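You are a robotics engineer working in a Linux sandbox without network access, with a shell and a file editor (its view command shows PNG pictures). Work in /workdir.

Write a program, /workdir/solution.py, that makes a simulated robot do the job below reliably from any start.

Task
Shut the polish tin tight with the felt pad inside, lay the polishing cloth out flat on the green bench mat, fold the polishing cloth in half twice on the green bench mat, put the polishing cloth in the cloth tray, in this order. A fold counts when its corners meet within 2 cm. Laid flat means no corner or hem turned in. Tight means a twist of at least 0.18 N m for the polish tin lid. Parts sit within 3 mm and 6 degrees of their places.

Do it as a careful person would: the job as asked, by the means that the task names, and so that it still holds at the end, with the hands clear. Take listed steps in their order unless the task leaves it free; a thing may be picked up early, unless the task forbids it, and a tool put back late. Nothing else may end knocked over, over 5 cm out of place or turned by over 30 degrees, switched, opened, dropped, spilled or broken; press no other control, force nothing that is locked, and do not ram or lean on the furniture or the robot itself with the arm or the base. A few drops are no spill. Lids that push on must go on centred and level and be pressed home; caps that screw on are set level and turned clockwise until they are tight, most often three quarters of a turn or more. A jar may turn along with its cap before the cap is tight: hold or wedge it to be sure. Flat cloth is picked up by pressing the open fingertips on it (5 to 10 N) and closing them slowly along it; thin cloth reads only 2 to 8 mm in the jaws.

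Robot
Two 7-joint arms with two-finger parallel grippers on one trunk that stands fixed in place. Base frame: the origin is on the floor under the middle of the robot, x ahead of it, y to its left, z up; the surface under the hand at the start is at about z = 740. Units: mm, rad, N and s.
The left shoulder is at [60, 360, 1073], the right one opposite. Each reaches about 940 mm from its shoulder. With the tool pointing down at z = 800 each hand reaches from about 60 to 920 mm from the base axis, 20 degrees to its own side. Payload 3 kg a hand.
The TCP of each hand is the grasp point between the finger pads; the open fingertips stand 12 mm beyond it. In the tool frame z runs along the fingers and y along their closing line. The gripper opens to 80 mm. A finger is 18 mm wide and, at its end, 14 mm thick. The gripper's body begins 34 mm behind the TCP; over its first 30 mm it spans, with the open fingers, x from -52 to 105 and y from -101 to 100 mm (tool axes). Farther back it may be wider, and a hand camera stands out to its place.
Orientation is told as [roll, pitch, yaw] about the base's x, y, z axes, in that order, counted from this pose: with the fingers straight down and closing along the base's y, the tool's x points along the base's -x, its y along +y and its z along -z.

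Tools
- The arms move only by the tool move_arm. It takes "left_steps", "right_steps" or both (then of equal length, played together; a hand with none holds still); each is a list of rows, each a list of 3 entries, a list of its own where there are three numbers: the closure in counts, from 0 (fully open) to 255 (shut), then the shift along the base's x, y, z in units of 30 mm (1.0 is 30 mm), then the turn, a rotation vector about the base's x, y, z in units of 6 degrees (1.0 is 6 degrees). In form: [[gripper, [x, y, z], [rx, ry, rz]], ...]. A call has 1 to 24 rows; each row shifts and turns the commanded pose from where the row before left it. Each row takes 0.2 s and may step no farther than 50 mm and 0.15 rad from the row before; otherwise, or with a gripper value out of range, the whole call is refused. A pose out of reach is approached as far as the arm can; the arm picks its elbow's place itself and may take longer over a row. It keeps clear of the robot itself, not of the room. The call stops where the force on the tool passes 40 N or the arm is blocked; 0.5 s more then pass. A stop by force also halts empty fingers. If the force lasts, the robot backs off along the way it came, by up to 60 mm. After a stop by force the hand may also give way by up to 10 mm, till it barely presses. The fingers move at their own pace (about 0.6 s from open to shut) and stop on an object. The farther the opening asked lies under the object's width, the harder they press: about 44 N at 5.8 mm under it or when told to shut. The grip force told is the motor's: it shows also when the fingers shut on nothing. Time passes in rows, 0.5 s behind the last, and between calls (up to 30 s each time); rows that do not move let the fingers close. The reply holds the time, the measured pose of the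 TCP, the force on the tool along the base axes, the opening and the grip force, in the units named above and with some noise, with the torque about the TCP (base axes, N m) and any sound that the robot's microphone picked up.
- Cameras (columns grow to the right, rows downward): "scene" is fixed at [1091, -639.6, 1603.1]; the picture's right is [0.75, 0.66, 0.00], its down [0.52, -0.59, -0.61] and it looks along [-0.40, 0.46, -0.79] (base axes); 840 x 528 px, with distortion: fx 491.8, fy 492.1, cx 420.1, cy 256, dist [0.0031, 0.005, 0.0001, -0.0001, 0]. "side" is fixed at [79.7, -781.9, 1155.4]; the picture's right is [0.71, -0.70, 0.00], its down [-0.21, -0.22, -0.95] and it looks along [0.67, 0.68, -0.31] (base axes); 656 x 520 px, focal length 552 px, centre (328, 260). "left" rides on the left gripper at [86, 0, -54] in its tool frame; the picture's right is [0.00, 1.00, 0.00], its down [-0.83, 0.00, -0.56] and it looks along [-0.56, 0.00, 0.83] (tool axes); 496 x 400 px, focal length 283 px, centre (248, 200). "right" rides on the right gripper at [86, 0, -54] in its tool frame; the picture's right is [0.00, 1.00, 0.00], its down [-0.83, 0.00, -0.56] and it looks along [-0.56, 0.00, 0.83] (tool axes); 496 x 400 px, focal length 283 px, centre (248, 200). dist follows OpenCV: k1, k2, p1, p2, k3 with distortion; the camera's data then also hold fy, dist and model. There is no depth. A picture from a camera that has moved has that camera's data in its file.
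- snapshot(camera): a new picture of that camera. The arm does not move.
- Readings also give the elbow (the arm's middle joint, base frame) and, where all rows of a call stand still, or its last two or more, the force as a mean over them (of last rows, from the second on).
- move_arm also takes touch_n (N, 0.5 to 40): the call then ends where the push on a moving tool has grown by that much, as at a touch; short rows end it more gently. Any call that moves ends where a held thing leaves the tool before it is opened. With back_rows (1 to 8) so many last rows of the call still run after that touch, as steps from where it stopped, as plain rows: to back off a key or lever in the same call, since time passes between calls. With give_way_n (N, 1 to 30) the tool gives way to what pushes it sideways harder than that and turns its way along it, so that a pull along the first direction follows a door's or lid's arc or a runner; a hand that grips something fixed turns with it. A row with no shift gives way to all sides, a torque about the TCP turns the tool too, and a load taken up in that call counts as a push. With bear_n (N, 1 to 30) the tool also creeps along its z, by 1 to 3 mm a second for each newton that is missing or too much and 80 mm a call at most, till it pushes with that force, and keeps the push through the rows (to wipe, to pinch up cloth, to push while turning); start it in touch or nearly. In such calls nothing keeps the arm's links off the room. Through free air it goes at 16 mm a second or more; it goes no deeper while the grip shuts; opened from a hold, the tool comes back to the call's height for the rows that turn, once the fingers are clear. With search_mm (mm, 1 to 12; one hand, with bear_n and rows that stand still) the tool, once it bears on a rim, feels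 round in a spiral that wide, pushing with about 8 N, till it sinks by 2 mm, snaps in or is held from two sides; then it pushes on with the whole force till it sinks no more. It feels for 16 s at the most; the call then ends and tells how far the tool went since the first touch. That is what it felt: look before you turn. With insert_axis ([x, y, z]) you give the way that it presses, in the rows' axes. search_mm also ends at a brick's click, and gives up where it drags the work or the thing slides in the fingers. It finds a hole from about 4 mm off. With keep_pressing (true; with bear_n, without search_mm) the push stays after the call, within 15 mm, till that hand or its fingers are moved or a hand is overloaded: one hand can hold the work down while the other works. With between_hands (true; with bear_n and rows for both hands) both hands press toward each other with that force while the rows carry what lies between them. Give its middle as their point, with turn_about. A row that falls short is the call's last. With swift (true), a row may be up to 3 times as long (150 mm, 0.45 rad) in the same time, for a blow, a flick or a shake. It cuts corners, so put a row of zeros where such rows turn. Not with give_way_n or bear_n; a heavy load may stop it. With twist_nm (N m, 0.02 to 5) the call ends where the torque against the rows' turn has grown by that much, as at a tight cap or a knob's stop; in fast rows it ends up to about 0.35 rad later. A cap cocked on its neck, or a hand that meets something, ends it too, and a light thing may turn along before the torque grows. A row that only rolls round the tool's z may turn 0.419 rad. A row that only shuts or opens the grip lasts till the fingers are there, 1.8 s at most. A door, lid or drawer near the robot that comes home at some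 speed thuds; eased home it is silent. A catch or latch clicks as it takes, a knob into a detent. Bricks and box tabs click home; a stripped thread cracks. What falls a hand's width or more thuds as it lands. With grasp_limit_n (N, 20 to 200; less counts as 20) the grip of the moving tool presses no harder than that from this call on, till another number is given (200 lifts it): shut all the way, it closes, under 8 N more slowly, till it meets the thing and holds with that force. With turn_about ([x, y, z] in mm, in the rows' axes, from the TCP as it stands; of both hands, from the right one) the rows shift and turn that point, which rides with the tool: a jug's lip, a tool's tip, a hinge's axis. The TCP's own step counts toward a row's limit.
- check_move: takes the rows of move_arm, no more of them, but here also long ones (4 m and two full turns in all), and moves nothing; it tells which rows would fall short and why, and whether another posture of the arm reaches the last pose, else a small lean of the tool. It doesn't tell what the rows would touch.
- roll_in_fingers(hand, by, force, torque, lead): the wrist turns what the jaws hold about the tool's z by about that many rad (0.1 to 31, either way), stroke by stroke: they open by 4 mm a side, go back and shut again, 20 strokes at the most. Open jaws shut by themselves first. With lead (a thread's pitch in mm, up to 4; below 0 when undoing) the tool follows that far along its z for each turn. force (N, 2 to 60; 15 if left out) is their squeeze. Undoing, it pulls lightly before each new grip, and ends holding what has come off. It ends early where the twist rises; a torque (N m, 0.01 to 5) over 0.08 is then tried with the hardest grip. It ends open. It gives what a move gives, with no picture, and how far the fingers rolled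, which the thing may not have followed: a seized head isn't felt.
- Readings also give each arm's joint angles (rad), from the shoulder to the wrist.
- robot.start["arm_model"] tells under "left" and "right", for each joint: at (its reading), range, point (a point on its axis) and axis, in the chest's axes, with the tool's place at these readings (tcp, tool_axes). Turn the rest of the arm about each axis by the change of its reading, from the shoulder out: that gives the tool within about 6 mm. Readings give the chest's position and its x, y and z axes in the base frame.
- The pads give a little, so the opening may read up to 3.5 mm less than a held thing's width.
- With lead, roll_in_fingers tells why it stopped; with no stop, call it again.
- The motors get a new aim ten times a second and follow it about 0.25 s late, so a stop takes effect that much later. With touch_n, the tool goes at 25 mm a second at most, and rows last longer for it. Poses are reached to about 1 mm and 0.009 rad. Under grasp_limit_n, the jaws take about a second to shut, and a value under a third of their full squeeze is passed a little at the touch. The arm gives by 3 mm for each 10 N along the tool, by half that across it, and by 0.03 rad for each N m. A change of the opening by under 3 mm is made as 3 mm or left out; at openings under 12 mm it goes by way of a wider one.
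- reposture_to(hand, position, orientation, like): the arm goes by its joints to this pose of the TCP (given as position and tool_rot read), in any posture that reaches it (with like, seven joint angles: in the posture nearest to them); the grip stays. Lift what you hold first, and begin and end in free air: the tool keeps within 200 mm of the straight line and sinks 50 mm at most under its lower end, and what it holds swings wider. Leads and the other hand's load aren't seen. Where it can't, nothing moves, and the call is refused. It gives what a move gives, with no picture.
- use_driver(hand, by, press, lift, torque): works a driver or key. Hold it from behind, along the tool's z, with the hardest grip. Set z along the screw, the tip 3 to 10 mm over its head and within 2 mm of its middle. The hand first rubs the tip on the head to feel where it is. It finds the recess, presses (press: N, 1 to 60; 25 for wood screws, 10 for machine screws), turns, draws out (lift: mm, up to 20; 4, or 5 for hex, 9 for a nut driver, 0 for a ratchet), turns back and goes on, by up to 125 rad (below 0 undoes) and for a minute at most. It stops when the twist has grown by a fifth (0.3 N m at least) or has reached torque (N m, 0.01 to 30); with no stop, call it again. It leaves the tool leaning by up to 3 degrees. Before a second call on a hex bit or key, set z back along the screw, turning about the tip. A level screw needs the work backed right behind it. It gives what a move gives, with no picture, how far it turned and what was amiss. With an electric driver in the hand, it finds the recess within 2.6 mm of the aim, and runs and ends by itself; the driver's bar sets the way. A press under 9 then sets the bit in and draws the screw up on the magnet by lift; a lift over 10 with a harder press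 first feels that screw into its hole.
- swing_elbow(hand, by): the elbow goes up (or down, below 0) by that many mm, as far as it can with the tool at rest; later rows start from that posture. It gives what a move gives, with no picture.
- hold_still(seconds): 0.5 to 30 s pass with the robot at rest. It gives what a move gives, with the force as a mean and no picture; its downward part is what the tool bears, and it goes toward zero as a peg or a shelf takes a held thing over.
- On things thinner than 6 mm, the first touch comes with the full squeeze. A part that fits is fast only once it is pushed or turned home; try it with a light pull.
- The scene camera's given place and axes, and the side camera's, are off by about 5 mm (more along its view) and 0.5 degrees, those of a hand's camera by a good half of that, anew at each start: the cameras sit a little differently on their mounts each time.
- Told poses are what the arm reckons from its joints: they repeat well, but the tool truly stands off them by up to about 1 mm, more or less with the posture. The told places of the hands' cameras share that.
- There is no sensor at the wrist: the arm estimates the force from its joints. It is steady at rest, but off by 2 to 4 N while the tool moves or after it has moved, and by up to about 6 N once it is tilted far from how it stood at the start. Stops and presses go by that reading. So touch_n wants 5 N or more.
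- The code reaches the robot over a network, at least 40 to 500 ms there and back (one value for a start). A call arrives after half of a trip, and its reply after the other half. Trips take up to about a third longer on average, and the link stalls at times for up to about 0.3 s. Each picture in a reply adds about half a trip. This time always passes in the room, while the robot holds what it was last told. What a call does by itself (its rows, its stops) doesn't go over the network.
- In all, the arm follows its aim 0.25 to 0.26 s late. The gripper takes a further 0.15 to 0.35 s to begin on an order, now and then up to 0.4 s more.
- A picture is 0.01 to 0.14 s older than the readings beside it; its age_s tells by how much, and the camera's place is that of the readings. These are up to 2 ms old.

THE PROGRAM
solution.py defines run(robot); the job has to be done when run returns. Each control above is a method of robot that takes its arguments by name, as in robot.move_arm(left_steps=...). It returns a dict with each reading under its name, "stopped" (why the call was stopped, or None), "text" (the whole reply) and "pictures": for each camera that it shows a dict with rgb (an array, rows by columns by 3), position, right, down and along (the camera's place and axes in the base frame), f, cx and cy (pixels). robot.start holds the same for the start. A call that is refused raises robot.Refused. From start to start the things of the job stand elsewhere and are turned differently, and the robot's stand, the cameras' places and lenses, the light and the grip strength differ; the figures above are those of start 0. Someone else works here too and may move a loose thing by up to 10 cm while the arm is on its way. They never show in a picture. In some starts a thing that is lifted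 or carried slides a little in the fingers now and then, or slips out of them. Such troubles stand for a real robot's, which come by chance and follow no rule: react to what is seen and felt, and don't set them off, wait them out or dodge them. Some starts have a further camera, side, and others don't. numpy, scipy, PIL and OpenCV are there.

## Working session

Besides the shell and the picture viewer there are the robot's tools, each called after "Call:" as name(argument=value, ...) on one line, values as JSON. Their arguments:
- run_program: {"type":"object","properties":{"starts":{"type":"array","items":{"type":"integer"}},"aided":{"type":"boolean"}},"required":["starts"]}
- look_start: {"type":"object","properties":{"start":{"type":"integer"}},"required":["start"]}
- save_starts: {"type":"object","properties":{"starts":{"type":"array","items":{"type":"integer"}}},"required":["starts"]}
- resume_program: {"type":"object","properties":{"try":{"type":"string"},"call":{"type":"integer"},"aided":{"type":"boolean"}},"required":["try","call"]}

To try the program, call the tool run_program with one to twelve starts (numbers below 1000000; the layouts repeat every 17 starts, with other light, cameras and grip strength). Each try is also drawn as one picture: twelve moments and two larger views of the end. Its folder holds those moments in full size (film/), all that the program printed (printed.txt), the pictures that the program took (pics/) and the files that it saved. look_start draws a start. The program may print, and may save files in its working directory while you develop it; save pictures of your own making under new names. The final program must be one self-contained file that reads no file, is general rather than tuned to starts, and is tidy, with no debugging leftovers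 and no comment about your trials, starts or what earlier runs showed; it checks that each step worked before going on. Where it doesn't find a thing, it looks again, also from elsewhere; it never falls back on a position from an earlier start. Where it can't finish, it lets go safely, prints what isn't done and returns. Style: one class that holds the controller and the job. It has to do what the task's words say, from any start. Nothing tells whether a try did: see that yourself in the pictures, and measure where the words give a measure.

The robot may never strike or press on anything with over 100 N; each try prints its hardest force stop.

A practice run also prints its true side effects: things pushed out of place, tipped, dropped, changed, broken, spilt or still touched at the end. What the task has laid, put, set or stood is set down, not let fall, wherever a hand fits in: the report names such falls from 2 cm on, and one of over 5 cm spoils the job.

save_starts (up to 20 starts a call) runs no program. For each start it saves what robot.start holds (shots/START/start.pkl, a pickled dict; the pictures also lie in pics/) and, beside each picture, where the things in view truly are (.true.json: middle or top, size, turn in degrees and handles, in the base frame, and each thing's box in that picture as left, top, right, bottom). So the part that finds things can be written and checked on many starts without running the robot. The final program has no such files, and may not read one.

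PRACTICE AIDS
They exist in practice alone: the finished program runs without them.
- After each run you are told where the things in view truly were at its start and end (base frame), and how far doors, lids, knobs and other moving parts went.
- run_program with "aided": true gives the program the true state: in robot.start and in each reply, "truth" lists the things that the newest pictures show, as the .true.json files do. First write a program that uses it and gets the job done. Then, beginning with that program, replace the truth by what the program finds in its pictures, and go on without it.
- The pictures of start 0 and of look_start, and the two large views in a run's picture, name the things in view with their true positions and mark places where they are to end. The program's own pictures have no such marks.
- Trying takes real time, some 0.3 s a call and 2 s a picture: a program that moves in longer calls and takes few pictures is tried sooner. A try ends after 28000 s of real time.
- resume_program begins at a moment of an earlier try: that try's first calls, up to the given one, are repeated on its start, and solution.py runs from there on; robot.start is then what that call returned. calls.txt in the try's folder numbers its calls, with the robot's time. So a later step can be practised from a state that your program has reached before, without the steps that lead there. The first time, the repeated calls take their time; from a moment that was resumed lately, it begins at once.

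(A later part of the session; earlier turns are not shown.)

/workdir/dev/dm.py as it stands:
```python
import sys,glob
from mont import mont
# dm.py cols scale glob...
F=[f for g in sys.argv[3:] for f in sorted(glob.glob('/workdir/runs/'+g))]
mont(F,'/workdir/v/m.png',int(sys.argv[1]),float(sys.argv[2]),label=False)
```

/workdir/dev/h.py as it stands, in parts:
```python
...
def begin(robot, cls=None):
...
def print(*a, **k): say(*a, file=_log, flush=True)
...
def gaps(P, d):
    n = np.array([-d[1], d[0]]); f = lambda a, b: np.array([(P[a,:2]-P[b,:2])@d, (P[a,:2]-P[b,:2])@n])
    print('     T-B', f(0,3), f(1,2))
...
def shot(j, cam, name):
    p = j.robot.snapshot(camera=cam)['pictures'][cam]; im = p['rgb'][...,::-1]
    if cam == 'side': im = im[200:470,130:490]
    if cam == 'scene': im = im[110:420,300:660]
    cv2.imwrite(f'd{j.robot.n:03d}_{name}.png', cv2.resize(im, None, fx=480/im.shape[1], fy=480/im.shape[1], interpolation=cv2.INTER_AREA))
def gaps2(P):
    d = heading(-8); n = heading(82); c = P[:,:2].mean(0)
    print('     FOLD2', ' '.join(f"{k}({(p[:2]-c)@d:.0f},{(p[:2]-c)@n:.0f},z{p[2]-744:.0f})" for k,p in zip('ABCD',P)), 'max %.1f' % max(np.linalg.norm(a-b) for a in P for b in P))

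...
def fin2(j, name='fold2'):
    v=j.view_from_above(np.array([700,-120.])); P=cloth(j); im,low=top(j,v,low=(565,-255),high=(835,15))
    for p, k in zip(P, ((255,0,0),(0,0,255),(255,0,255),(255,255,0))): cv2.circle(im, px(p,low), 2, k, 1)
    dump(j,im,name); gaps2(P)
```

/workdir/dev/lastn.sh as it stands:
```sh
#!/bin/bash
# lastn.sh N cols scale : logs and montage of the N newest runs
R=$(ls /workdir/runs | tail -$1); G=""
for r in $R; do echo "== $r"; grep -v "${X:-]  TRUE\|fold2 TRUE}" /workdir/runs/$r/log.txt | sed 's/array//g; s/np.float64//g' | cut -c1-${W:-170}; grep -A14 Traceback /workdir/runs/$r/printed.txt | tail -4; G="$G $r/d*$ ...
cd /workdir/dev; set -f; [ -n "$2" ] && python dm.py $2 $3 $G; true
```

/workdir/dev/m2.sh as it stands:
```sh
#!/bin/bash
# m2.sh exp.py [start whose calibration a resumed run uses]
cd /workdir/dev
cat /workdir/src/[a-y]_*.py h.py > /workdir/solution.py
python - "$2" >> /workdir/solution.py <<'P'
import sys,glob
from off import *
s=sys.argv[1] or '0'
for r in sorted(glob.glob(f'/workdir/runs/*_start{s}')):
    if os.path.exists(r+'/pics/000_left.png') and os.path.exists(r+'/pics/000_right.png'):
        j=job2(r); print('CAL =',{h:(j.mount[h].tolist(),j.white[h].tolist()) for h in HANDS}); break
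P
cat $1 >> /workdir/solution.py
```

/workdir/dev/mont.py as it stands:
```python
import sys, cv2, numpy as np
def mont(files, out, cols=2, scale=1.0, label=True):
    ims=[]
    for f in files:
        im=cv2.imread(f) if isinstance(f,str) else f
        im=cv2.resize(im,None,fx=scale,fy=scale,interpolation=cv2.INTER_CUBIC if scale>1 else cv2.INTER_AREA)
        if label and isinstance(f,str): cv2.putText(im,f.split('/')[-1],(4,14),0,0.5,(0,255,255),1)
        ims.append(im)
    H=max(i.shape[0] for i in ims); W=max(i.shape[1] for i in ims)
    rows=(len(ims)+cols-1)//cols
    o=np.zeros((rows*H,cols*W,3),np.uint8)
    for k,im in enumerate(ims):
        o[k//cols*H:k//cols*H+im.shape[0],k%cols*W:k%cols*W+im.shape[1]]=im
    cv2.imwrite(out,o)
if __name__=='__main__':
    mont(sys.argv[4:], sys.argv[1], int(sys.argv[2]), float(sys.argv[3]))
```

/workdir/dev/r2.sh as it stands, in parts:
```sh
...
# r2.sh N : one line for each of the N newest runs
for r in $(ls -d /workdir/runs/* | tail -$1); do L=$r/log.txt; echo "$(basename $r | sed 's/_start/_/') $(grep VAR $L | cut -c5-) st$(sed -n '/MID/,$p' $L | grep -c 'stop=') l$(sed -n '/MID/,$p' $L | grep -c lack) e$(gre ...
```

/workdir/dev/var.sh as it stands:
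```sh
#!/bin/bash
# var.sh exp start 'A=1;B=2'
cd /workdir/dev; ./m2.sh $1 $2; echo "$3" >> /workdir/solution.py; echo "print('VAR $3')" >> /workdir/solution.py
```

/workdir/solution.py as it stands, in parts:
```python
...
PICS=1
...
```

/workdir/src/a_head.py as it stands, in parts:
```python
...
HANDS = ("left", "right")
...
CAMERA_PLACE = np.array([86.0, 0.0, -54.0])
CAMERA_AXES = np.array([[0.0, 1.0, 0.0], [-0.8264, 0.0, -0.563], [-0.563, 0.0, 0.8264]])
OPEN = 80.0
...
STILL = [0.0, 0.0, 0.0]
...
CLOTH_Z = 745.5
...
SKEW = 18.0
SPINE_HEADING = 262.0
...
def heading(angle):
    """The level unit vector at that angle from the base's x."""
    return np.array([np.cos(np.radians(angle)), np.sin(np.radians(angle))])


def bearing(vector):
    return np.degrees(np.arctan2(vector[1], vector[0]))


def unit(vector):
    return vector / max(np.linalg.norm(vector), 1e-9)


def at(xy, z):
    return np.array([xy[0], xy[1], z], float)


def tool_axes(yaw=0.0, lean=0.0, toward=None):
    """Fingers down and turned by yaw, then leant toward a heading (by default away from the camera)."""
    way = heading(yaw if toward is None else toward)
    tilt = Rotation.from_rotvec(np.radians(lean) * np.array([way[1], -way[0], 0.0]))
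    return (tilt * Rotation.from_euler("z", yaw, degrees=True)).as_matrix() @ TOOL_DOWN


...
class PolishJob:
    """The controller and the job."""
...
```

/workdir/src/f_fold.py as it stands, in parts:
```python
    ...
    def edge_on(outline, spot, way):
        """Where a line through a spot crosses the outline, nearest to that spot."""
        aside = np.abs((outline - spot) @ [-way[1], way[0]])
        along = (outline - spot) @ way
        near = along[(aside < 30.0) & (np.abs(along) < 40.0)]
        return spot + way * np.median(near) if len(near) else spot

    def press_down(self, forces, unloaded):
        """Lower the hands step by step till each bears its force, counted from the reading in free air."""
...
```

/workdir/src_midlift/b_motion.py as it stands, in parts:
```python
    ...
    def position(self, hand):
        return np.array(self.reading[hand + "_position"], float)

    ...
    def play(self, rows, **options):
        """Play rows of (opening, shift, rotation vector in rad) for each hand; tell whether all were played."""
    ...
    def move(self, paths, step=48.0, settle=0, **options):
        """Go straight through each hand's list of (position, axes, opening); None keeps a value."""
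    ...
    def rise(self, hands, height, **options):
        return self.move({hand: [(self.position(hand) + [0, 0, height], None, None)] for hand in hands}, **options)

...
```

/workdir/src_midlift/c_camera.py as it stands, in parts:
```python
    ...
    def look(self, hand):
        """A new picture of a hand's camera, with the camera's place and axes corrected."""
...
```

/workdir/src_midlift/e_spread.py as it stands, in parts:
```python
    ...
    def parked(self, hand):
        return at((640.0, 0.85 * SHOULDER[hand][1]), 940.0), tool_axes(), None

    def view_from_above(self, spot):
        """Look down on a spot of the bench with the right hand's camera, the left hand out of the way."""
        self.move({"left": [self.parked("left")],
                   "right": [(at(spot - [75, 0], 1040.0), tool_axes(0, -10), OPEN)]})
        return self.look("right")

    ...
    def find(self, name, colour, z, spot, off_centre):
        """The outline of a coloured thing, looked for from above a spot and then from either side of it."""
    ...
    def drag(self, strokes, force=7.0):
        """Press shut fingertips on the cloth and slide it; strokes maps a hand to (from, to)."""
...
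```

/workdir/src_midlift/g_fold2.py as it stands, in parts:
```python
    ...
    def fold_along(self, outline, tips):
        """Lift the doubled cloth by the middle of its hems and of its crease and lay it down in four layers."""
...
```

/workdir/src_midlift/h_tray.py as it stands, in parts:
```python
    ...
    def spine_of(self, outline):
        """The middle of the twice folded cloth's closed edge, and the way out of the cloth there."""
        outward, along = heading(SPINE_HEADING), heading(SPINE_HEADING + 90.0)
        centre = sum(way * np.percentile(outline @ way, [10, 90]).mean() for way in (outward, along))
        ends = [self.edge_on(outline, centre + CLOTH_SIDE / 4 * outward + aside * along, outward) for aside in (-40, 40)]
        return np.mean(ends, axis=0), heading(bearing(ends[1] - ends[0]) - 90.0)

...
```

View /workdir/v/m.png

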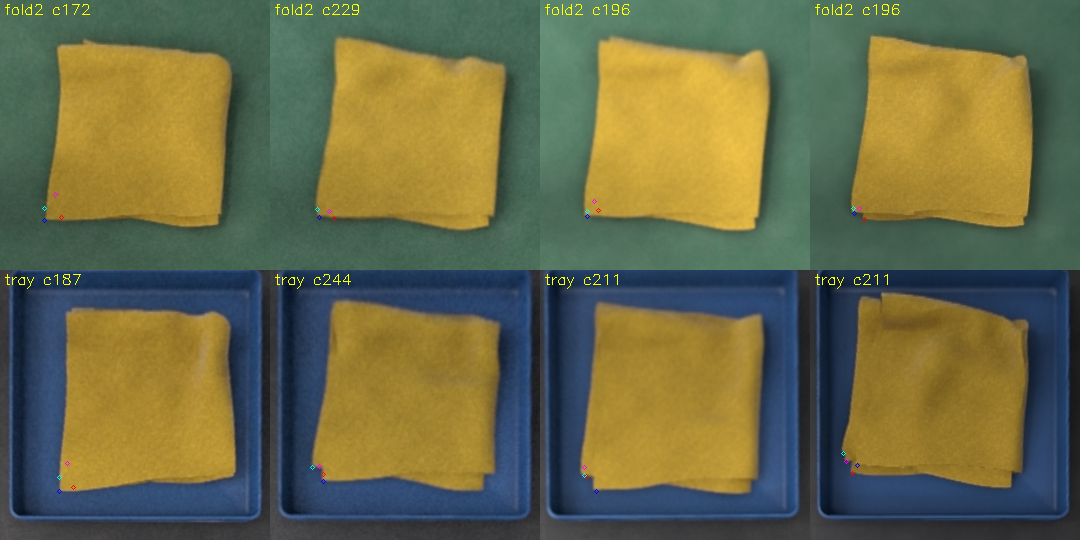

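```bash
cd /workdir; cat > dev/e80.py <<'E'
def T(j): return np.array(j.robot.truth['polishing cloth']['own_corners'])
def packet(j,spot=np.array([700,-120.])):
    o=j.find("cloth","yellow",CLOTH_Z+3,spot,80.); sp,out=j.spine_of(o); al=heading(bearing(out)+90)
    return o,sp,out,al
DEEP=8.;ALONG=55.;PULL=20.;F=7.;ORDER='sc'
def smooth(j,which,spot=np.array([700,-120.])):
    o,sp,out,al=packet(j,spot); c=sp-85*out
    if which=='s': p=j.edge_on(o,sp-ALONG*al,out)-DEEP*out; d=out
    else: p=j.edge_on(o,c+85*al-ALONG*out,al)-DEEP*al; d=al
    j.drag({'right':(p,p+PULL*d)},F)
def run(robot):
    j = begin(robot, Dev); j.mat=np.array([[552,-267],[979,168.]]); fin2(j,'a')
    for w in ORDER: smooth(j,w); fin2(j,w)
E
dev/var.sh e80.py 56 'ORDER="scsc"'
```

```text
(no output)
```

Call:
resume_program(try="119_start56", call=229, aided=true)

```text
start 56: the program ran to its end; ended at 458 s after 30 calls; force stops 0; side effects: none; picture: runs/129_start56/film.png
truly, at the start (base frame, mm): polish tin middle [634.0, 258.0, 760.0], turned -80.0 degrees; felt pad middle [857.0, 350.0, 746.0], turned -60.0 degrees; polish tin lid middle [848.0, 232.0, 746.0], turned -92.0 degrees; polishing cloth middle [765.0, -29.0, 759.0], its own corners [[660.0, 30.0, 745.0], [696.0, -147.0, 745.0], [853.0, -96.0, 745.0], [822.0, 88.0, 745.0]], 33% lying open; green bench mat top [765.0, -50.0, 744.0], turned -90.0 degrees; cloth tray top [765.0, -415.0, 744.0], turned -90.0 degrees; cloth tray middle [765.0, -415.0, 755.0], turned -90.0 degrees
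truly, at the end (base frame, mm): polish tin middle [644.0, 253.0, 760.0], turned -107.0 degrees; felt pad middle [646.0, 252.0, 773.0], turned -87.0 degrees; polish tin lid middle [644.0, 253.0, 776.0], turned -128.0 degrees; polishing cloth middle [691.0, -130.0, 749.0], its own corners [[609.0, -46.0, 750.0], [616.0, -50.0, 745.0], [622.0, -45.0, 746.0], [617.0, -43.0, 748.0]], 27% lying open; green bench mat top [765.0, -50.0, 744.0], turned -90.0 degrees; cloth tray top [765.0, -415.0, 744.0], turned -90.0 degrees; cloth tray middle [765.0, -415.0, 755.0], turned -90.0 degrees
```

```bash
cd /workdir; X='zzz' dev/lastn.sh 1 5 1.0
```

```text
== 129_start56
VAR ORDER="scsc"
  [2 t=419.3]  TRUE (617,-35,6) (616,-50,1) (623,-45,3) (625,-33,4) open 0.26 top 777.0
     FOLD2 A(-4,5,z6) B(-3,-10,z1) C(3,-4,z3) D(4,8,z4) max 19.5
  [9 t=428.5]  TRUE (611,-43,6) (616,-50,1) (623,-45,3) (624,-35,4) open 0.27 top 778.0
     FOLD2 A(-7,-1,z6) B(-2,-7,z1) C(5,-1,z3) D(4,9,z4) max 17.3
  [16 t=437.8]  TRUE (611,-43,6) (616,-50,1) (623,-45,2) (624,-35,4) open 0.27 top 771.0
     FOLD2 A(-7,-1,z6) B(-2,-7,z1) C(5,-1,z2) D(4,9,z4) max 17.3
  [23 t=446.6]  TRUE (597,-59,4) (616,-50,1) (622,-45,2) (617,-42,4) open 0.27 top 770.0
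     FOLD2 A(-14,-12,z4) B(3,-1,z1) C(8,5,z2) D(3,7,z4) max 28.7
  [30 t=457.3]  TRUE (609,-46,6) (616,-50,1) (622,-45,2) (617,-43,4) open 0.27 top 770.0
     FOLD2 A(-7,-1,z6) B(1,-4,z1) C(6,2,z2) D(1,3,z4) max 13.6
```

View /workdir/v/m.png

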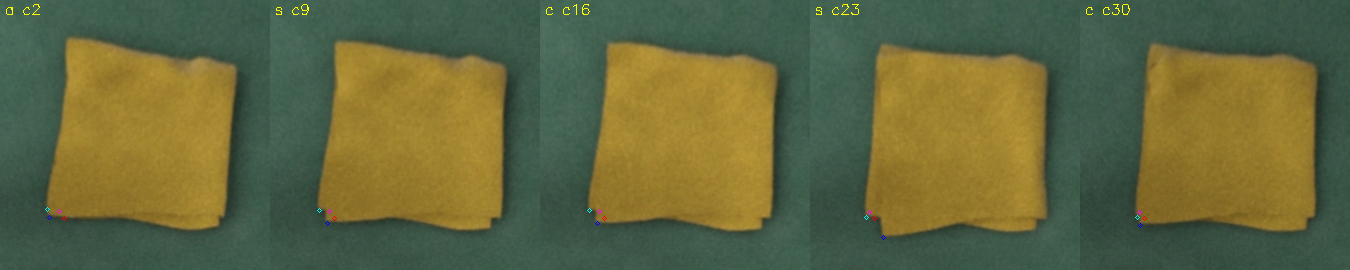

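```bash
cd /workdir; cat > dev/e81.py <<'E'
def T(j): return np.array(j.robot.truth['polishing cloth']['own_corners'])
def peer(j,h,spot,way,lean,dist,name):
    axes=tool_axes(bearing(way),lean); cam=at(spot,CLOTH_Z)-dist*axes@CAMERA_AXES[2]
    paths={k:[j.parked(k)] for k in HANDS}; paths[h]=[(cam-axes@CAMERA_PLACE,axes,OPEN)]
    print(name,paths[h][0][0]); j.move(paths,settle=2); v=j.look(h); P=T(j)
    im=v['rgb'].clip(0,255).astype(np.uint8)[...,::-1]; S=3; x0,y0=248-70,200-50
    im=cv2.resize(im[y0:y0+100,x0:x0+140],None,fx=S,fy=S,interpolation=cv2.INTER_CUBIC).copy()
    for p,k in zip(P,((255,0,0),(0,0,255),(255,0,255),(255,255,0))):
        s=(p-v['place'])@v['axes'].T; q=(v['centre']+v['focal']*s[:2]/s[2]-[x0,y0]+0.5)*S; cv2.circle(im,tuple(int(a) for a in q),2,k,-1)
    cv2.imwrite(f'd{j.robot.n:03d}_{name}.png',im)
def run(robot):
    j = begin(robot, Dev); j.mat=np.array([[552,-267],[979,168.]]); j.view_from_above(np.array([700,-120.])); c=T(j)[:,:2].mean(0)
    for lean,dist in ((0,115),(20,130),(35,150)):
        for a in (-8,-53,-98): peer(j,'left',c,heading(a),lean,dist,f'l{lean}a{a}')
E
dev/var.sh e81.py 56 'X=1'
```

```text
(no output)
```

Call:
resume_program(try="119_start56", call=229, aided=true)

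```text
start 56: the program ran to its end; ended at 445 s after 20 calls; force stops 0; side effects: none; picture: runs/130_start56/film.png
truly, at the start (base frame, mm): polish tin middle [634.0, 258.0, 760.0], turned -80.0 degrees; felt pad middle [857.0, 350.0, 746.0], turned -60.0 degrees; polish tin lid middle [848.0, 232.0, 746.0], turned -92.0 degrees; polishing cloth middle [765.0, -29.0, 759.0], its own corners [[660.0, 30.0, 745.0], [696.0, -147.0, 745.0], [853.0, -96.0, 745.0], [822.0, 88.0, 745.0]], 33% lying open; green bench mat top [765.0, -50.0, 744.0], turned -90.0 degrees; cloth tray top [765.0, -415.0, 744.0], turned -90.0 degrees; cloth tray middle [765.0, -415.0, 755.0], turned -90.0 degrees
truly, at the end (base frame, mm): polish tin middle [644.0, 253.0, 760.0], turned -107.0 degrees; polish tin lid middle [644.0, 253.0, 776.0], turned -128.0 degrees; polishing cloth middle [693.0, -127.0, 749.0], its own corners [[617.0, -35.0, 750.0], [616.0, -50.0, 745.0], [623.0, -45.0, 747.0], [625.0, -33.0, 748.0]], 26% lying open; green bench mat top [765.0, -50.0, 744.0], turned -90.0 degrees; cloth tray top [765.0, -415.0, 744.0], turned -90.0 degrees; cloth tray middle [765.0, -415.0, 755.0], turned -90.0 degrees
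```

```bash
cd /workdir; X='zzz' dev/lastn.sh 1 3 1.0
```

```text
== 130_start56
VAR X=1
l0a-8 [641.3 -43.7 786.5]
l0a-53 [633.  -57.7 786.5]
l0a-98 [617.3 -61.8 786.5]
l20a-8 [614.1 -39.9 800.1]
l20a-53 [616.5 -35.8 800.1]
l20a-98 [621.1 -34.6 800.1]
l35a-8 [581.8 -35.3 803.7]
l35a-53 [596.9  -9.7 803.7]
l35a-98 [625.7  -2.3 803.7]
```

View /workdir/v/m.png

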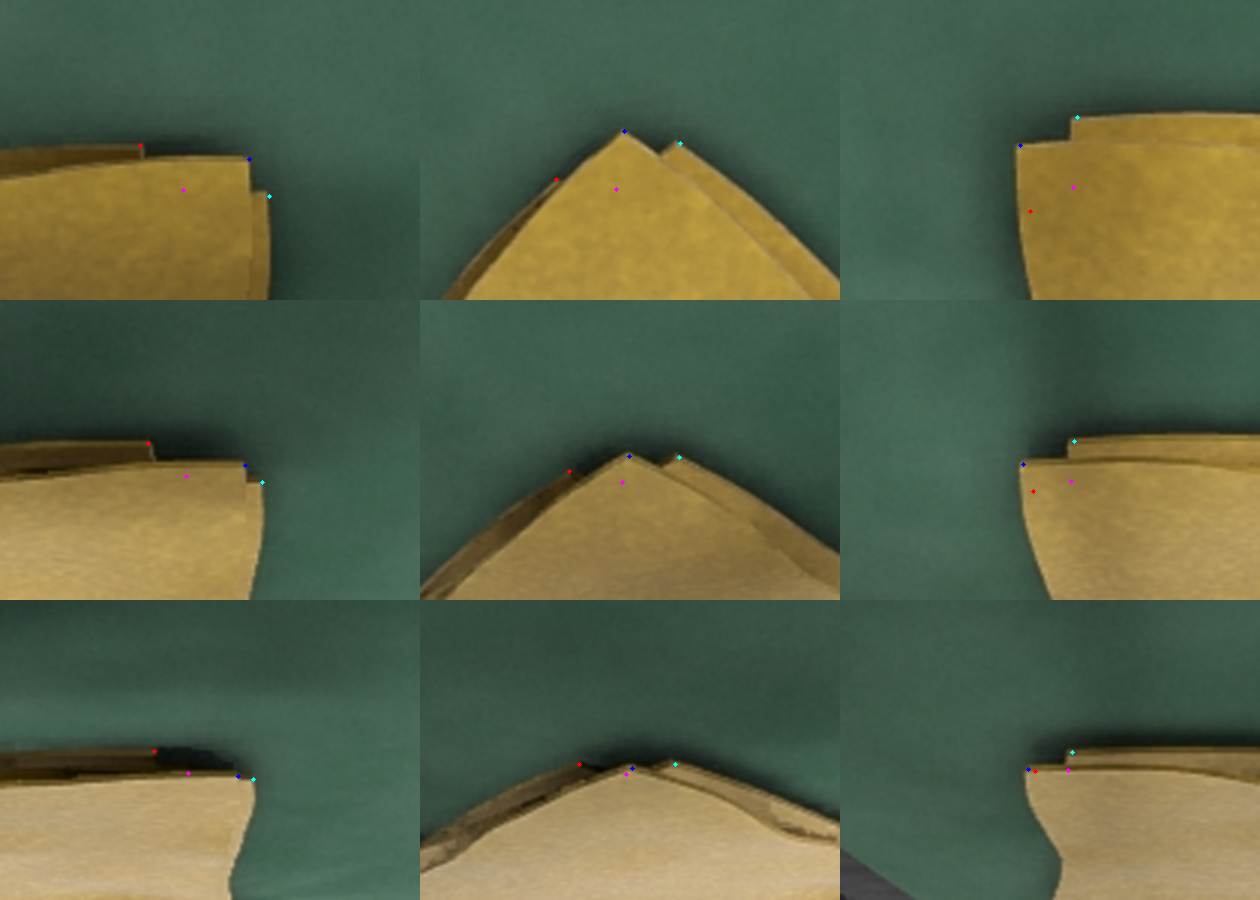

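```bash
cd /workdir; cat > dev/e82.py <<'E'
def T(j): return np.array(j.robot.truth['polishing cloth']['own_corners'])
DEPTH=dict(o=16.,h=14.);NEAR=14.;GAP=0.;F=3.;ORDER='oh';HAND='left';PICS=0
def tamp(j,which):
    o=j.find("cloth","yellow",CLOTH_Z+2,np.array([700,-120.]),80.); sp,out=j.spine_of(o); al=heading(bearing(out)+90)
    near=o[(o@(out+al))<(o@(out+al)).min()+35]
    corner=out*(near@out).min()+al*(near@al).min()
    push,side=(out,al) if which=='o' else (al,out)
    p=corner+side*(NEAR+GAP/2+7*(GAP>0)+7)-push*(9+5)
    yaw=bearing(push); ax=tool_axes(yaw); h=HAND
    paths={k:[j.parked(k)]*2 for k in HANDS}; paths[h]=[(at(p,820),ax,GAP),(at(p,762 if GAP else 763),ax,GAP)]
    j.move(paths)
    n=int((DEPTH[which]+5)/4)+1
    j.play({h:[(GAP,STILL,STILL)]*6+[(GAP,at(push*(DEPTH[which]+5)/n,0),STILL)]*n+[(GAP,STILL,STILL)]*2},bear_n=F,insert_axis=[0,0,-1])
    print('  z',j.position(h)[2]); j.look(h); gaps2(T(j))
    if PICS: shot(j,'side','t')
    j.move({h:[(j.position(h)+at(-push*8,2),None,None),(j.position(h)+at(-push*8,50),None,None)]},step=10.)
def run(robot):
    j = begin(robot, Dev); j.mat=np.array([[552,-267],[979,168.]])
    for w in ORDER: tamp(j,w); fin2(j,w)
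E
dev/var.sh e82.py 56 'ORDER="ohoh"'
```

```text
(no output)
```

Call:
resume_program(try="119_start56", call=229, aided=true)

```text
start 56: the program ran to its end; ended at 473 s after 32 calls; force stops 0; side effects: none; picture: runs/131_start56/film.png
truly, at the start (base frame, mm): polish tin middle [634.0, 258.0, 760.0], turned -80.0 degrees; felt pad middle [857.0, 350.0, 746.0], turned -60.0 degrees; polish tin lid middle [848.0, 232.0, 746.0], turned -92.0 degrees; polishing cloth middle [765.0, -29.0, 759.0], its own corners [[660.0, 30.0, 745.0], [696.0, -147.0, 745.0], [853.0, -96.0, 745.0], [822.0, 88.0, 745.0]], 33% lying open; green bench mat top [765.0, -50.0, 744.0], turned -90.0 degrees; cloth tray top [765.0, -415.0, 744.0], turned -90.0 degrees; cloth tray middle [765.0, -415.0, 755.0], turned -90.0 degrees
truly, at the end (base frame, mm): polish tin middle [644.0, 253.0, 760.0], turned -107.0 degrees; polish tin lid middle [644.0, 253.0, 776.0], turned -128.0 degrees; polishing cloth middle [693.0, -128.0, 749.0], its own corners [[624.0, -38.0, 748.0], [616.0, -50.0, 745.0], [625.0, -44.0, 747.0], [626.0, -36.0, 747.0]], 26% lying open; green bench mat top [765.0, -50.0, 744.0], turned -90.0 degrees; cloth tray top [765.0, -415.0, 744.0], turned -90.0 degrees; cloth tray middle [765.0, -415.0, 755.0], turned -90.0 degrees
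```

```bash
cd /workdir; X='zzz' dev/lastn.sh 1 5 1.0
```

```text
== 131_start56
VAR ORDER="ohoh"
  z 761.7
     FOLD2 A(-5,-4,z7) B(-2,-6,z1) C(3,-1,z2) D(4,11,z4) max 18.1
  [8 t=432.0]  TRUE (616,-37,5) (617,-50,1) (623,-45,2) (625,-33,3) open 0.26 top 777.0
     FOLD2 A(-5,4,z5) B(-2,-9,z1) C(3,-3,z2) D(4,9,z3) max 18.9
  z 760.4
     FOLD2 A(5,4,z5) B(-8,-9,z1) C(-2,-4,z2) D(5,9,z4) max 22.1
  [16 t=444.4]  TRUE (624,-37,5) (616,-50,1) (623,-45,3) (627,-34,3) open 0.26 top 777.0
     FOLD2 A(1,5,z5) B(-5,-9,z1) C(1,-3,z3) D(3,8,z3) max 19.5
  z 756.2
     FOLD2 A(-1,2,z9) B(-5,-2,z1) C(1,-1,z4) D(5,1,z2) max 10.2
  [24 t=459.4]  TRUE (618,-38,5) (616,-51,1) (623,-45,3) (625,-36,3) open 0.26 top 777.0
     FOLD2 A(-3,4,z5) B(-3,-9,z1) C(3,-2,z3) D(4,7,z3) max 17.6
  z 758.4
     FOLD2 A(4,5,z5) B(-12,-10,z1) C(3,-2,z1) D(5,7,z3) max 23.7
  [32 t=472.8]  TRUE (624,-38,4) (616,-50,1) (625,-44,3) (626,-36,3) open 0.26 top 777.0
     FOLD2 A(1,4,z4) B(-6,-9,z1) C(3,-2,z3) D(2,6,z3) max 17.3
```

View /workdir/v/m.png

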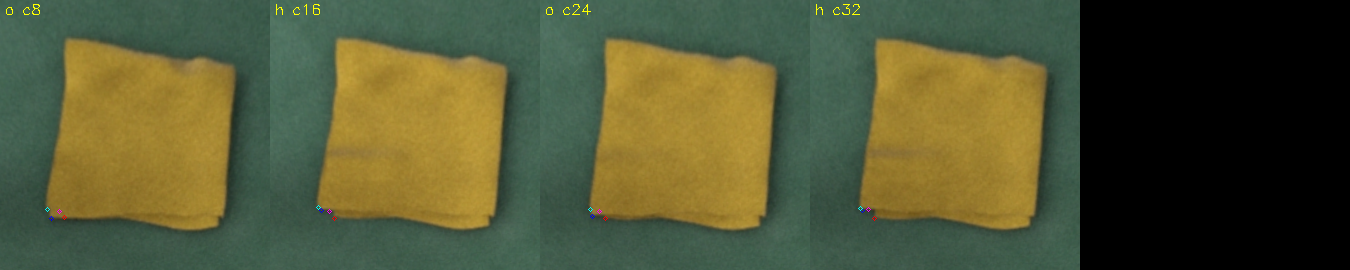

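```bash
cd /workdir; for r in $(ls runs | awk -F_ '$1>=88 && $1<=125 && $1!=119'); do f=runs/$r/log.txt; [ -f $f ] || continue; v=$(grep -h '^VAR' $f | cut -c5-80); a=$(grep -h FOLD2 $f | cut -c12- | sed 's/,z[-0-9]*//g' | tr '\n' '|'); k=$(grep -h raked $f | awk '{printf "r%s ",$2}'); [ -n "$a" ] && echo "$r $v :: $a $k" | cut -c1-210; done
```

```text
088_start25 INSET=12.0;LEAD=(5,5);WR=48.;FORCE=15. :: A(-13,4) B(4,-5) C(9,-4) D(0,4) max 22.9| 
088_start26 INSET=12.0;LEAD=(5,5);WR=48.;FORCE=15. :: A(-12,3) B(2,-5) C(7,-2) D(2,4) max 19.9| 
088_start27 INSET=12.0;LEAD=(5,5);WR=48.;FORCE=15. :: A(-12,3) B(6,-5) C(8,-2) D(-3,4) max 20.6| 
088_start28 INSET=12.0;LEAD=(5,5);WR=48.;FORCE=15. :: A(-9,0) B(2,-3) C(6,-1) D(1,3) max 14.6| 
088_start29 INSET=12.0;LEAD=(5,5);WR=48.;FORCE=15. :: A(-8,3) B(2,-4) C(5,-2) D(1,3) max 14.8| 
088_start30 INSET=12.0;LEAD=(5,5);WR=48.;FORCE=15. :: A(4,3) B(-7,-8) C(-10,2) D(13,4) max 23.0| 
089_start31 INSET=12.0;LEAD=(6,6);WR=48.;FORCE=15.;OFF=dict(left=-4.5,right=-1.) :: A(47,25) B(-5,-23) C(-25,9) D(-17,-11) max 73.4| 
089_start32 INSET=12.0;LEAD=(6,6);WR=48.;FORCE=15.;OFF=dict(left=-4.5,right=-1.) :: A(-3,6) B(13,-5) C(-0,-1) D(-9,-1) max 22.2| 
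089_start33 INSET=12.0;LEAD=(6,6);WR=48.;FORCE=15.;OFF=dict(left=-4.5,right=-1.) :: A(23,8) B(-9,-4) C(-21,-3) D(7,-1) max 45.4| 
089_start34 INSET=12.0;LEAD=(6,6);WR=48.;FORCE=15.;OFF=dict(left=-4.5,right=-1.) :: A(29,18) B(-0,-16) C(-2,18) D(-27,-20) max 67.2| 
089_start35 INSET=12.0;LEAD=(6,6);WR=48.;FORCE=15.;OFF=dict(left=-4.5,right=-1.) :: A(-2,10) B(34,4) C(-25,-5) D(-7,-9) max 59.0| 
089_start36 INSET=12.0;LEAD=(6,6);WR=48.;FORCE=15.;OFF=dict(left=-4.5,right=-1.) :: A(44,17) B(-8,-12) C(-21,14) D(-14,-19) max 69.5| 
090_start22 INSET=12.0;LEAD=(4,4);WR=48.;FORCE=15.;SLIDE=30. :: A(-2,4) B(-2,-4) C(4,-5) D(1,5) max 11.6| 
091_start22 INSET=15.0;LEAD=(0,0);WR=54.;FORCE=13.;SLIDE=15. :: A(-5,9) B(-6,-15) C(5,-1) D(7,7) max 25.6| 
092_start37 INSET=12.0;LEAD=(6,6);WR=48.;FORCE=2.5;OFF=dict(left=1.5,right=0.);W1=58.;SL :: A(10,8) B(-15,-9) C(-6,-5) D(11,6) max 30.2| 
092_start38 INSET=12.0;LEAD=(6,6);WR=48.;FORCE=2.5;OFF=dict(left=1.5,right=0.);W1=58.;SL :: A(-2,4) B(-4,-7) C(4,-1) D(2,4) max 12.6| 
092_start39 INSET=12.0;LEAD=(6,6);WR=48.;FORCE=2.5;OFF=dict(left=1.5,right=0.);W1=58.;SL :: A(7,11) B(2,-4) C(-7,-7) D(-3,0) max 22.8| 
092_start40 INSET=12.0;LEAD=(6,6);WR=48.;FORCE=2.5;OFF=dict(left=1.5,right=0.);W1=58.;SL :: A(0,12) B(-3,-16) C(-9,-3) D(11,7) max 28.2| 
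092_start41 INSET=12.0;LEAD=(6,6);WR=48.;FORCE=2.5;OFF=dict(left=1.5,right=0.);W1=58.;SL :: A(-1,6) B(-7,-13) C(4,-1) D(4,8) max 23.1| 
092_start42 INSET=12.0;LEAD=(6,6);WR=48.;FORCE=2.5;OFF=dict(left=1.5,right=0.);W1=58.;SL :: A(-4,5) B(-4,-8) C(-0,-2) D(8,5) max 17.3| 
093_start37 INSET=12.0;LEAD=(6,6);WR=48.;FORCE=0;BEAR=15.;W1=58.;SLIDE=22. :: A(24,11) B(-16,-9) C(-11,-5) D(3,2) max 45.6| 
094_start37 INSET=12.0;LEAD=(6,6);WR=48.;FORCE=4;BEAR=12.;W1=58.;SLIDE=22. :: A(13,5) B(-15,-7) C(-7,-2) D(9,4) max 30.2| 
095_start37 INSET=12.0;LEAD=(9,6);WR=56.;FORCE=4;BEAR=12.;W1=58.;SLIDE=22. :: A(13,4) B(-10,-12) C(-7,3) D(5,5) max 28.2| 
096_start37 INSET=12.0;LEAD=(4,1.5);WR=48.;FORCE=14.;W1=58.;SLIDE=22. :: A(-5,5) B(-2,-7) C(10,-3) D(-3,4) max 16.5| 
097_start37 INSET=12.0;LEAD=(4,-2);WR=48.;FORCE=14.;W1=58.;SLIDE=22. :: A(-4,4) B(-2,-8) C(10,-2) D(-4,6) max 15.4| 
098_start43 INSET=12.0;LEAD=(4,0);WR=48.;FORCE=14.;OFF=dict(left=1.5,right=0.);W1=58.;SL :: A(-14,1) B(3,-5) C(14,-2) D(-3,6) max 27.9| 
098_start44 INSET=12.0;LEAD=(4,0);WR=48.;FORCE=14.;OFF=dict(left=1.5,right=0.);W1=58.;SL :: A(-6,6) B(-6,-10) C(5,-2) D(6,5) max 19.2| 
098_start45 INSET=12.0;LEAD=(4,0);WR=48.;FORCE=14.;OFF=dict(left=1.5,right=0.);W1=58.;SL :: A(-1,7) B(-6,-12) C(6,-2) D(1,8) max 21.5| 
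098_start46 INSET=12.0;LEAD=(4,0);WR=48.;FORCE=14.;OFF=dict(left=1.5,right=0.);W1=58.;SL :: A(-8,2) B(-1,-3) C(6,-3) D(2,5) max 15.1| 
098_start47 INSET=12.0;LEAD=(4,0);WR=48.;FORCE=14.;OFF=dict(left=1.5,right=0.);W1=58.;SL :: A(-3,4) B(-2,-10) C(2,-0) D(4,5) max 16.2| 
098_start48 INSET=12.0;LEAD=(4,0);WR=48.;FORCE=14.;OFF=dict(left=1.5,right=0.);W1=58.;SL :: A(-1,7) B(-7,-14) C(-1,-1) D(9,8) max 26.9| 
105_start46 Z1=825.;Z2=835.;Z3=830. :: A(-8,2) B(-1,-3) C(6,-3) D(2,5) max 15.1|A(-13,-15) B(2,3) C(8,4) D(2,7) max 28.2| r11.3 
106_start46 Z1=825.;Z2=835.;Z3=830. :: A(-8,2) B(-1,-3) C(6,-3) D(2,5) max 15.1|A(-7,1) B(-1,-4) C(6,-2) D(2,5) max 13.6|A(-7,-1) B(-1,-4) C(7,-2) D(2,6) max 14.6|A(-9,-6) B(-0,-2) C(7,1) D(2,7) max 17.9|A(-4,-
107_start46 Z1=815.;Z2=825.;Z3=820.;RW=28.;RX=0 :: A(-8,2) B(-1,-3) C(6,-3) D(2,5) max 15.1|A(-16,-15) B(2,2) C(9,3) D(4,10) max 32.6|A(-9,-22) B(1,4) C(8,7) D(-0,11) max 33.6|A(-16,-22) B(4,6) C(10,7) D(2,10) 
108_start46 Z1=815.;Z2=825.;Z3=820.;RW=36.;RX=-35 :: A(-8,2) B(-1,-3) C(6,-3) D(2,5) max 15.1|A(-12,-4) B(0,-1) C(9,-1) D(3,7) max 21.2|A(-8,-15) B(2,2) C(7,8) D(-1,5) max 27.8|A(-13,-11) B(3,2) C(10,5) D(-0,5)
109_start46 Z1=795.;Z2=797.;Z3=797.;RW=52.;RX=0 :: A(-8,2) B(-1,-3) C(6,-3) D(2,5) max 15.1|A(-9,1) B(-1,-8) C(7,-1) D(3,7) max 15.8|A(-6,-8) B(1,-4) C(6,5) D(-0,7) max 18.1|A(-12,-11) B(1,1) C(8,5) D(2,6) max 
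110_start46 Z1=805.;Z2=810.;Z3=805.;RW=44.;RX=35 :: A(-8,2) B(-1,-3) C(6,-3) D(2,5) max 15.1|A(-6,3) B(-0,-5) C(6,-3) D(1,5) max 14.2|A(-4,-3) B(-1,-3) C(4,-0) D(1,7) max 11.6|A(-9,-5) B(-1,-0) C(6,-0) D(4,6) m
111_start46 Z1=805.;Z2=820.;Z3=815.;RW=44.;RX=55;RA=0;RO=0;WAY=-60 :: A(-8,2) B(-1,-3) C(6,-3) D(2,5) max 15.1|A(-5,0) B(-1,-3) C(5,-2) D(1,5) max 10.3|A(-2,0) B(-4,-2) C(3,-3) D(3,4) max 9.9|A(-4,-4) B(-3,-0) 
112_start46 Z1=805.;Z2=820.;Z3=815.;RW=56.;RX=84;RA=45;RO=-3;WAY=-40 :: A(-8,2) B(-1,-3) C(6,-3) D(2,5) max 15.1|A(-6,1) B(-1,-3) C(6,-2) D(1,5) max 13.3|A(-4,-0) B(-5,-0) C(4,-3) D(5,3) max 10.6|A(-1,-3) B(-7,
113_start49 X=0 :: A(-2,6) B(-5,-8) C(6,-1) D(1,4) max 14.8|A(1,2) B(-8,-6) C(5,-0) D(3,4) max 14.6| r4.4 
113_start50 X=0 :: A(-2,5) B(-4,-9) C(4,1) D(2,3) max 16.3|A(-0,6) B(-8,-12) C(1,0) D(7,5) max 22.8| r5.8 
113_start51 X=0 :: A(-2,14) B(-3,-14) C(1,-10) D(4,10) max 27.3|A(-0,7) B(-4,-10) C(-0,-7) D(5,11) max 22.5| r5.8 
113_start52 X=0 :: A(4,17) B(1,-6) C(-1,-21) D(-4,9) max 38.3|A(-2,10) B(2,-2) C(2,-18) D(-3,10) max 28.1| r5.0 
113_start53 X=0 :: A(-4,5) B(-0,-6) C(4,-1) D(0,2) max 11.9|A(-6,1) B(-2,-3) C(6,-1) D(2,3) max 12.4| r5.2 
113_start54 X=0 :: A(-3,14) B(-9,-23) C(9,-2) D(3,12) max 37.7|A(-2,11) B(-13,-15) C(9,-7) D(6,10) max 31.8| r3.8 
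114_start52 X=0 :: A(-3,6) B(-5,-9) C(8,-2) D(0,5) max 15.4|A(-3,6) B(-5,-9) C(8,-2) D(0,5) max 15.4| 
116_start52 LFORCE=11;LEAD=(5,1) :: A(-1,6) B(-5,-8) C(3,-2) D(3,4) max 16.0| 
117_start52 LFORCE=11;LEAD=(1,1) :: A(-4,5) B(-2,-5) C(6,-4) D(1,4) max 13.2| 
118_start52 LFORCE=11;LEAD=(3,1);WR=42 :: A(-11,2) B(-3,-6) C(14,2) D(1,2) max 25.4| 
122_start52 ENDS=20 :: A(12,8) B(12,-2) C(-11,-3) D(-13,-3) max 27.1| 
123_start52 INSET=26 :: A(-6,2) B(-2,-12) C(7,6) D(1,4) max 20.8| 
124_start52 WR=68 :: A(-3,7) B(-14,-23) C(10,7) D(6,10) max 38.4| 
125_start52 TENSION=6 :: A(-12,1) B(-2,-8) C(13,0) D(0,7) max 25.5| 
```

```bash
cd /workdir; for s in 55 56 57 58 59 61 63; do echo $s $(grep 'folded TRUE' runs/119_start$s/log.txt | tail -1| cut -c1-20); done
cat > dev/e84.py <<'E'
def T(j): return np.array(j.robot.truth['polishing cloth']['own_corners'])
class D(Dev):
    def folded_corners(s,w):
        o,t=PolishJob.folded_corners(s,w); gaps(T(s),w); return o,t
    def pinch(s,grips,*a):
        ok=PolishJob.pinch(s,grips,*a); return ok
    def let_go(s,hands,opening=22.):
        if WIPE:
            way=heading(SPINE_HEADING)
            s.move({'left':[(None,None,None)],'right':[(s.position('right')-at(3.7*way,0),tool_axes(SPINE_HEADING-90),None)]},settle=3); un=s.reading
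            s.look('left'); gaps2(T(s))
            s.play({h:[(op,at(way*(WOPEN-5)/6,0),STILL) for op in (WOPEN/3+3,WOPEN*2/3+2,WOPEN)]+[(WOPEN,STILL,STILL)]*3 for h in HANDS})
            s.move({h:[(at(s.position(h)[:2]-BACK*way,766.),None,None)] for h in HANDS},settle=3)
            s.press_down({h:WF for h in HANDS},un)
            s.look('left'); gaps2(T(s))
            if PICS: hand(s,'w','left')
            s.play({h:[(WOPEN,at(way*WIPE[i]/3,0),STILL)]*3+[(WOPEN,STILL,STILL)]*2 for i,h in enumerate(HANDS)})
            s.look('left'); gaps2(T(s))
            s.rise(HANDS,60.)
        else: PolishJob.let_go(s,hands,opening)
def hand(j,name,h):
    im=j.look(h)['rgb'].clip(0,255).astype(np.uint8)[...,::-1]; cv2.imwrite(f'd{j.robot.n:03d}_{name}{h[0]}.png', cv2.resize(im[110:380,113:383],None,fx=1,fy=1,interpolation=cv2.INTER_CUBIC))
ENDS=0;WIPE=(8,8);WOPEN=30.;BACK=3.;WF=5.;PICS=1
def run(robot):
    j = begin(robot, D); j.mat=np.array([[552,-267],[979,168.]])
    o,t=j.folded_corners(heading(-SKEW)); side=unit(t[3]-t[2]); way=np.array([side[1],-side[0]])
    if ENDS:
        j.drag({h:(p:=e-70*way+i*22, p+way*ENDS) for h,e,i in (('left',t[3],-side),('right',t[2],side))})
        o,t=j.folded_corners(heading(-SKEW))
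    j.fold_along(o,t); fin2(j)
E
dev/var.sh e84.py 56 'ENDS=8'
```

```text
55 [175 t=350.9] fold
56 [206 t=374.9] fold
57 [151 t=311.9] fold
58 [179 t=339.0] fold
59 [159 t=282.0] fold
61 [175 t=365.5] fold
63 [175 t=289.8] fold
```

Call:
resume_program(try="119_start56", call=206, aided=true)

```text
start 56: the program ran to its end; ended at 438 s after 35 calls; force stops 0; side effects: none; picture: runs/132_start56/film.png
truly, at the start (base frame, mm): polish tin middle [634.0, 258.0, 760.0], turned -80.0 degrees; felt pad middle [857.0, 350.0, 746.0], turned -60.0 degrees; polish tin lid middle [848.0, 232.0, 746.0], turned -92.0 degrees; polishing cloth middle [765.0, -29.0, 759.0], its own corners [[660.0, 30.0, 745.0], [696.0, -147.0, 745.0], [853.0, -96.0, 745.0], [822.0, 88.0, 745.0]], 33% lying open; green bench mat top [765.0, -50.0, 744.0], turned -90.0 degrees; cloth tray top [765.0, -415.0, 744.0], turned -90.0 degrees; cloth tray middle [765.0, -415.0, 755.0], turned -90.0 degrees
truly, at the end (base frame, mm): polish tin middle [644.0, 253.0, 760.0], turned -107.0 degrees; felt pad middle [646.0, 252.0, 773.0], turned -87.0 degrees; polish tin lid middle [644.0, 253.0, 776.0], turned -128.0 degrees; polishing cloth middle [688.0, -126.0, 751.0], its own corners [[615.0, -36.0, 748.0], [623.0, -39.0, 745.0], [617.0, -36.0, 747.0], [625.0, -35.0, 748.0]], 26% lying open; green bench mat top [765.0, -50.0, 744.0], turned -90.0 degrees; cloth tray top [765.0, -415.0, 744.0], turned -90.0 degrees; cloth tray middle [765.0, -415.0, 755.0], turned -90.0 degrees
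```

```bash
cd /workdir; X='zzz' dev/lastn.sh 1 5 1.0
```

```text
== 132_start56
VAR ENDS=8
     T-B [-8.9 -5. ] [-1.9 -3.8]
     T-B [-2.2 -2.8] [ 4.4 -3.8]
  MID edge-tips -1.1890766220099687 -2.2801768931427837
  edges [-12.8  19.2 -15.   22.8]
  lack [8.9 6.5] [761.9 765.2]
  lack [ 1.9 10.1] [760.3 758.4]
  lack [0.7 2.1] [760.1 758.2]
  lack [-0.6  0.6] [760.  758.2]
  pinched [4.3, 7.5]
  [19] HANG A(0,22,z38) B(5,-6,z37) C(-9,-3,z31) D(4,11,z32)
     FOLD2 A(-4,3,z5) B(3,-6,z1) C(-4,-1,z3) D(5,4,z3) max 11.9
  lack [6.3 9.5] [766.7 765.6]
  lack [4.8 8. ] [762.2 760.9]
  lack [1.9 0.6] [761.4 759.8]
  lack [0.4 0.3] [761.3 759.7]
     FOLD2 A(-3,2,z4) B(2,-5,z1) C(-4,-1,z3) D(6,4,z3) max 10.4
     FOLD2 A(-5,0,z4) B(3,-2,z1) C(-3,-1,z3) D(5,2,z4) max 10.0
  [35 t=437.6]  TRUE (615,-36,4) (623,-39,1) (617,-36,3) (625,-35,4) open 0.26 top 769.0
     FOLD2 A(-5,-0,z4) B(3,-2,z1) C(-3,0,z3) D(5,2,z4) max 10.0
```

View /workdir/v/m.png

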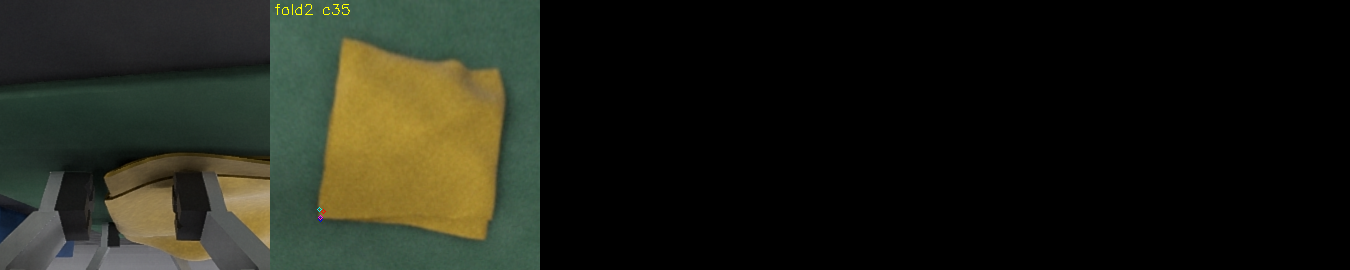

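```bash
cd /workdir; for r in runs/119_* runs/126_*; do grep "T-B\| match" $r/log.txt | sed "s/array//g; s/np.float64//g; s/[{}()']//g" | awk '/T-B/{t=$0} / match/{printf "%s | aside %.1f short %.1f %.1f\n", t, $3, $6, $8}'; done; cat dev/off.py; ls runs/119_start56/pics | tail -40 | tr '\n' ' '; sed -n '198,215p' runs/119_start56/calls.txt | cut -c1-120
```

```text
     T-B [-4.4 10.2] [-6.9  8.3] | aside 10.5 short -0.0 -0.0
     T-B [-7.  -1.2] [-5.4 -2.8] | aside -5.5 short -0.0 -2.6
     T-B [-10.4   2.9] [-3.1  3.2] | aside 5.0 short -0.0 -3.5
     T-B [-3.8  5.1] [-3.8  5.1] | aside 8.5 short -0.0 -0.0
     T-B [-8.3 -6.9] [-2.3 -6. ] | aside -7.5 short -0.0 -0.0
     T-B [-9.2  2.3] [-0.9  2.9] | aside 6.2 short -0.6 -2.4
     T-B [-8.9 -5. ] [-1.9 -3.8] | aside -5.0 short -0.0 -0.0
     T-B [-4.7  7.9] [-10.1   8.3] | aside 8.8 short -0.0 -8.4
     T-B [-7.6 -2.5] [-7.6 -2.5] | aside -4.2 short -0.0 -6.9
     T-B [-5.   5.7] [-6.3  6.4] | aside 7.5 short -0.6 -0.0
     T-B [-8.3 -3.7] [-4.1 -3.4] | aside -5.5 short -0.0 -0.0
     T-B [-6.3  3.2] [-5.7  4.5] | aside 4.7 short -1.9 -5.7
     T-B [-5.3  6.7] [-8.2  5.8] | aside 7.2 short -0.0 -8.9
     T-B [-9.2 -4. ] [-6.  -4.1] | aside -5.0 short -0.0 -7.4
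     T-B [-7.6  3.9] [-7.3  2.9] | aside 5.2 short -2.6 -6.4
     T-B [-3.7  8.3] [-5.3  6.7] | aside 8.0 short -0.0 -0.0
     T-B [-2.9 -0.9] [-4.4 -2.5] | aside 0.0 short -0.0 -0.1
     T-B [-4.1  6. ] [-5.   5.7] | aside 7.0 short -0.0 -6.2
     T-B [-3.5 -2.2] [-3.8 -1.2] | aside -4.0 short -0.0 -0.0
     T-B [-4.4 10.2] [-9.7  7.3] | aside 9.5 short -0.0 -8.3
     T-B [-3.2  0. ] [-8.9 -1.8] | aside 0.0 short -0.0 -3.8
     T-B [-4.4  7. ] [-7.9  4.8] | aside 6.7 short -0.0 -5.6
     T-B [-8.9 -1.8] [-5.4 -2.8] | aside -4.2 short -0.0 -2.6
     T-B [-3.7  8.3] [-6.3  6.4] | aside 8.0 short -0.8 -0.0
     T-B [-3.8 -1.2] [-4.8 -1.5] | aside -2.8 short -0.0 -0.0
     T-B [-5.   8.9] [-5.3  6.7] | aside 8.0 short -0.0 -0.0
     T-B [-4.1 -0.3] [-5.7 -1.9] | aside 0.0 short -0.0 -0.0
import sys,pickle,glob,time; sys.path.insert(0,'/workdir/dev')
import numpy as np, cv2
from mont import mont
exec(''.join(open(f).read() for f in sorted(glob.glob('/workdir/src/[a-y]_*.py'))))
class Fake:
    def __init__(s,start): s.start=start
    def snapshot(s,camera): return {'pictures':{camera:s.pic}}
def job(run):
    st=pickle.load(open(run+'/start.pkl','rb')); r=Fake(st); j=PolishJob(r)
    for h in HANDS: assert j.calibrate(h,st['pictures'][h])
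    return j
def view(j,run,tag,h):
    d=pickle.load(open(f'{run}/{tag}.pkl','rb')); j.robot.pic=d['pic']; T=d['truth']; T=T['things'] if isinstance(T,dict) else T
    return j.look(h), {x['name']:x for x in T}
import json,re,os
def pic(f):
    p=json.load(open(f[:-4]+'.json')); p['rgb']=cv2.imread(f)[...,::-1].copy(); return p
def job2(run):
    st={'left_grip_width':80.,'right_grip_width':80.}; j=PolishJob(Fake(st))
    for h in HANDS: assert j.calibrate(h,pic(f'{run}/pics/000_{h}.png'))
    return j
def look(j,f):
    j.robot.pic=pic(f); return j.look('left' if 'left' in os.path.basename(f) else 'right')
219_right.json 219_right.png 225_right.json 225_right.png 227_left.json 227_left.png 228_right.json 228_right.png 234_right.json 234_right.png 236_left.json 236_left.png 237_right.json 237_right.png 242_right.json 242_right.png 244_left.json 244_left.png 245_right.json 245_right.png 247_left.json 247_left.png 258_left.json 258_left.png 260_left.json 260_left.png 267_right.json 267_right.png 269_right.json 269_right.png 271_right.json 271_right.png 283_right.json 283_right.png 285_right.json 285_right.png 287_right.json 287_right.png 289_right.json 289_right.png 198 363.4 s snapshot
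199 366.2 s move_arm
200 366.3 s snapshot
201 366.5 s snapshot
202 368.9 s move_arm
203 371.3 s move_arm
204 372.9 s move_arm
205 374.9 s move_arm
206 375.1 s snapshot
207 378.9 s move_arm
208 379.0 s snapshot
209 379.2 s snapshot
210 381.6 s move_arm
211 381.7 s snapshot
212 386.6 s move_arm
213 388.1 s move_arm
214 389.9 s move_arm
215 391.5 s move_arm
```

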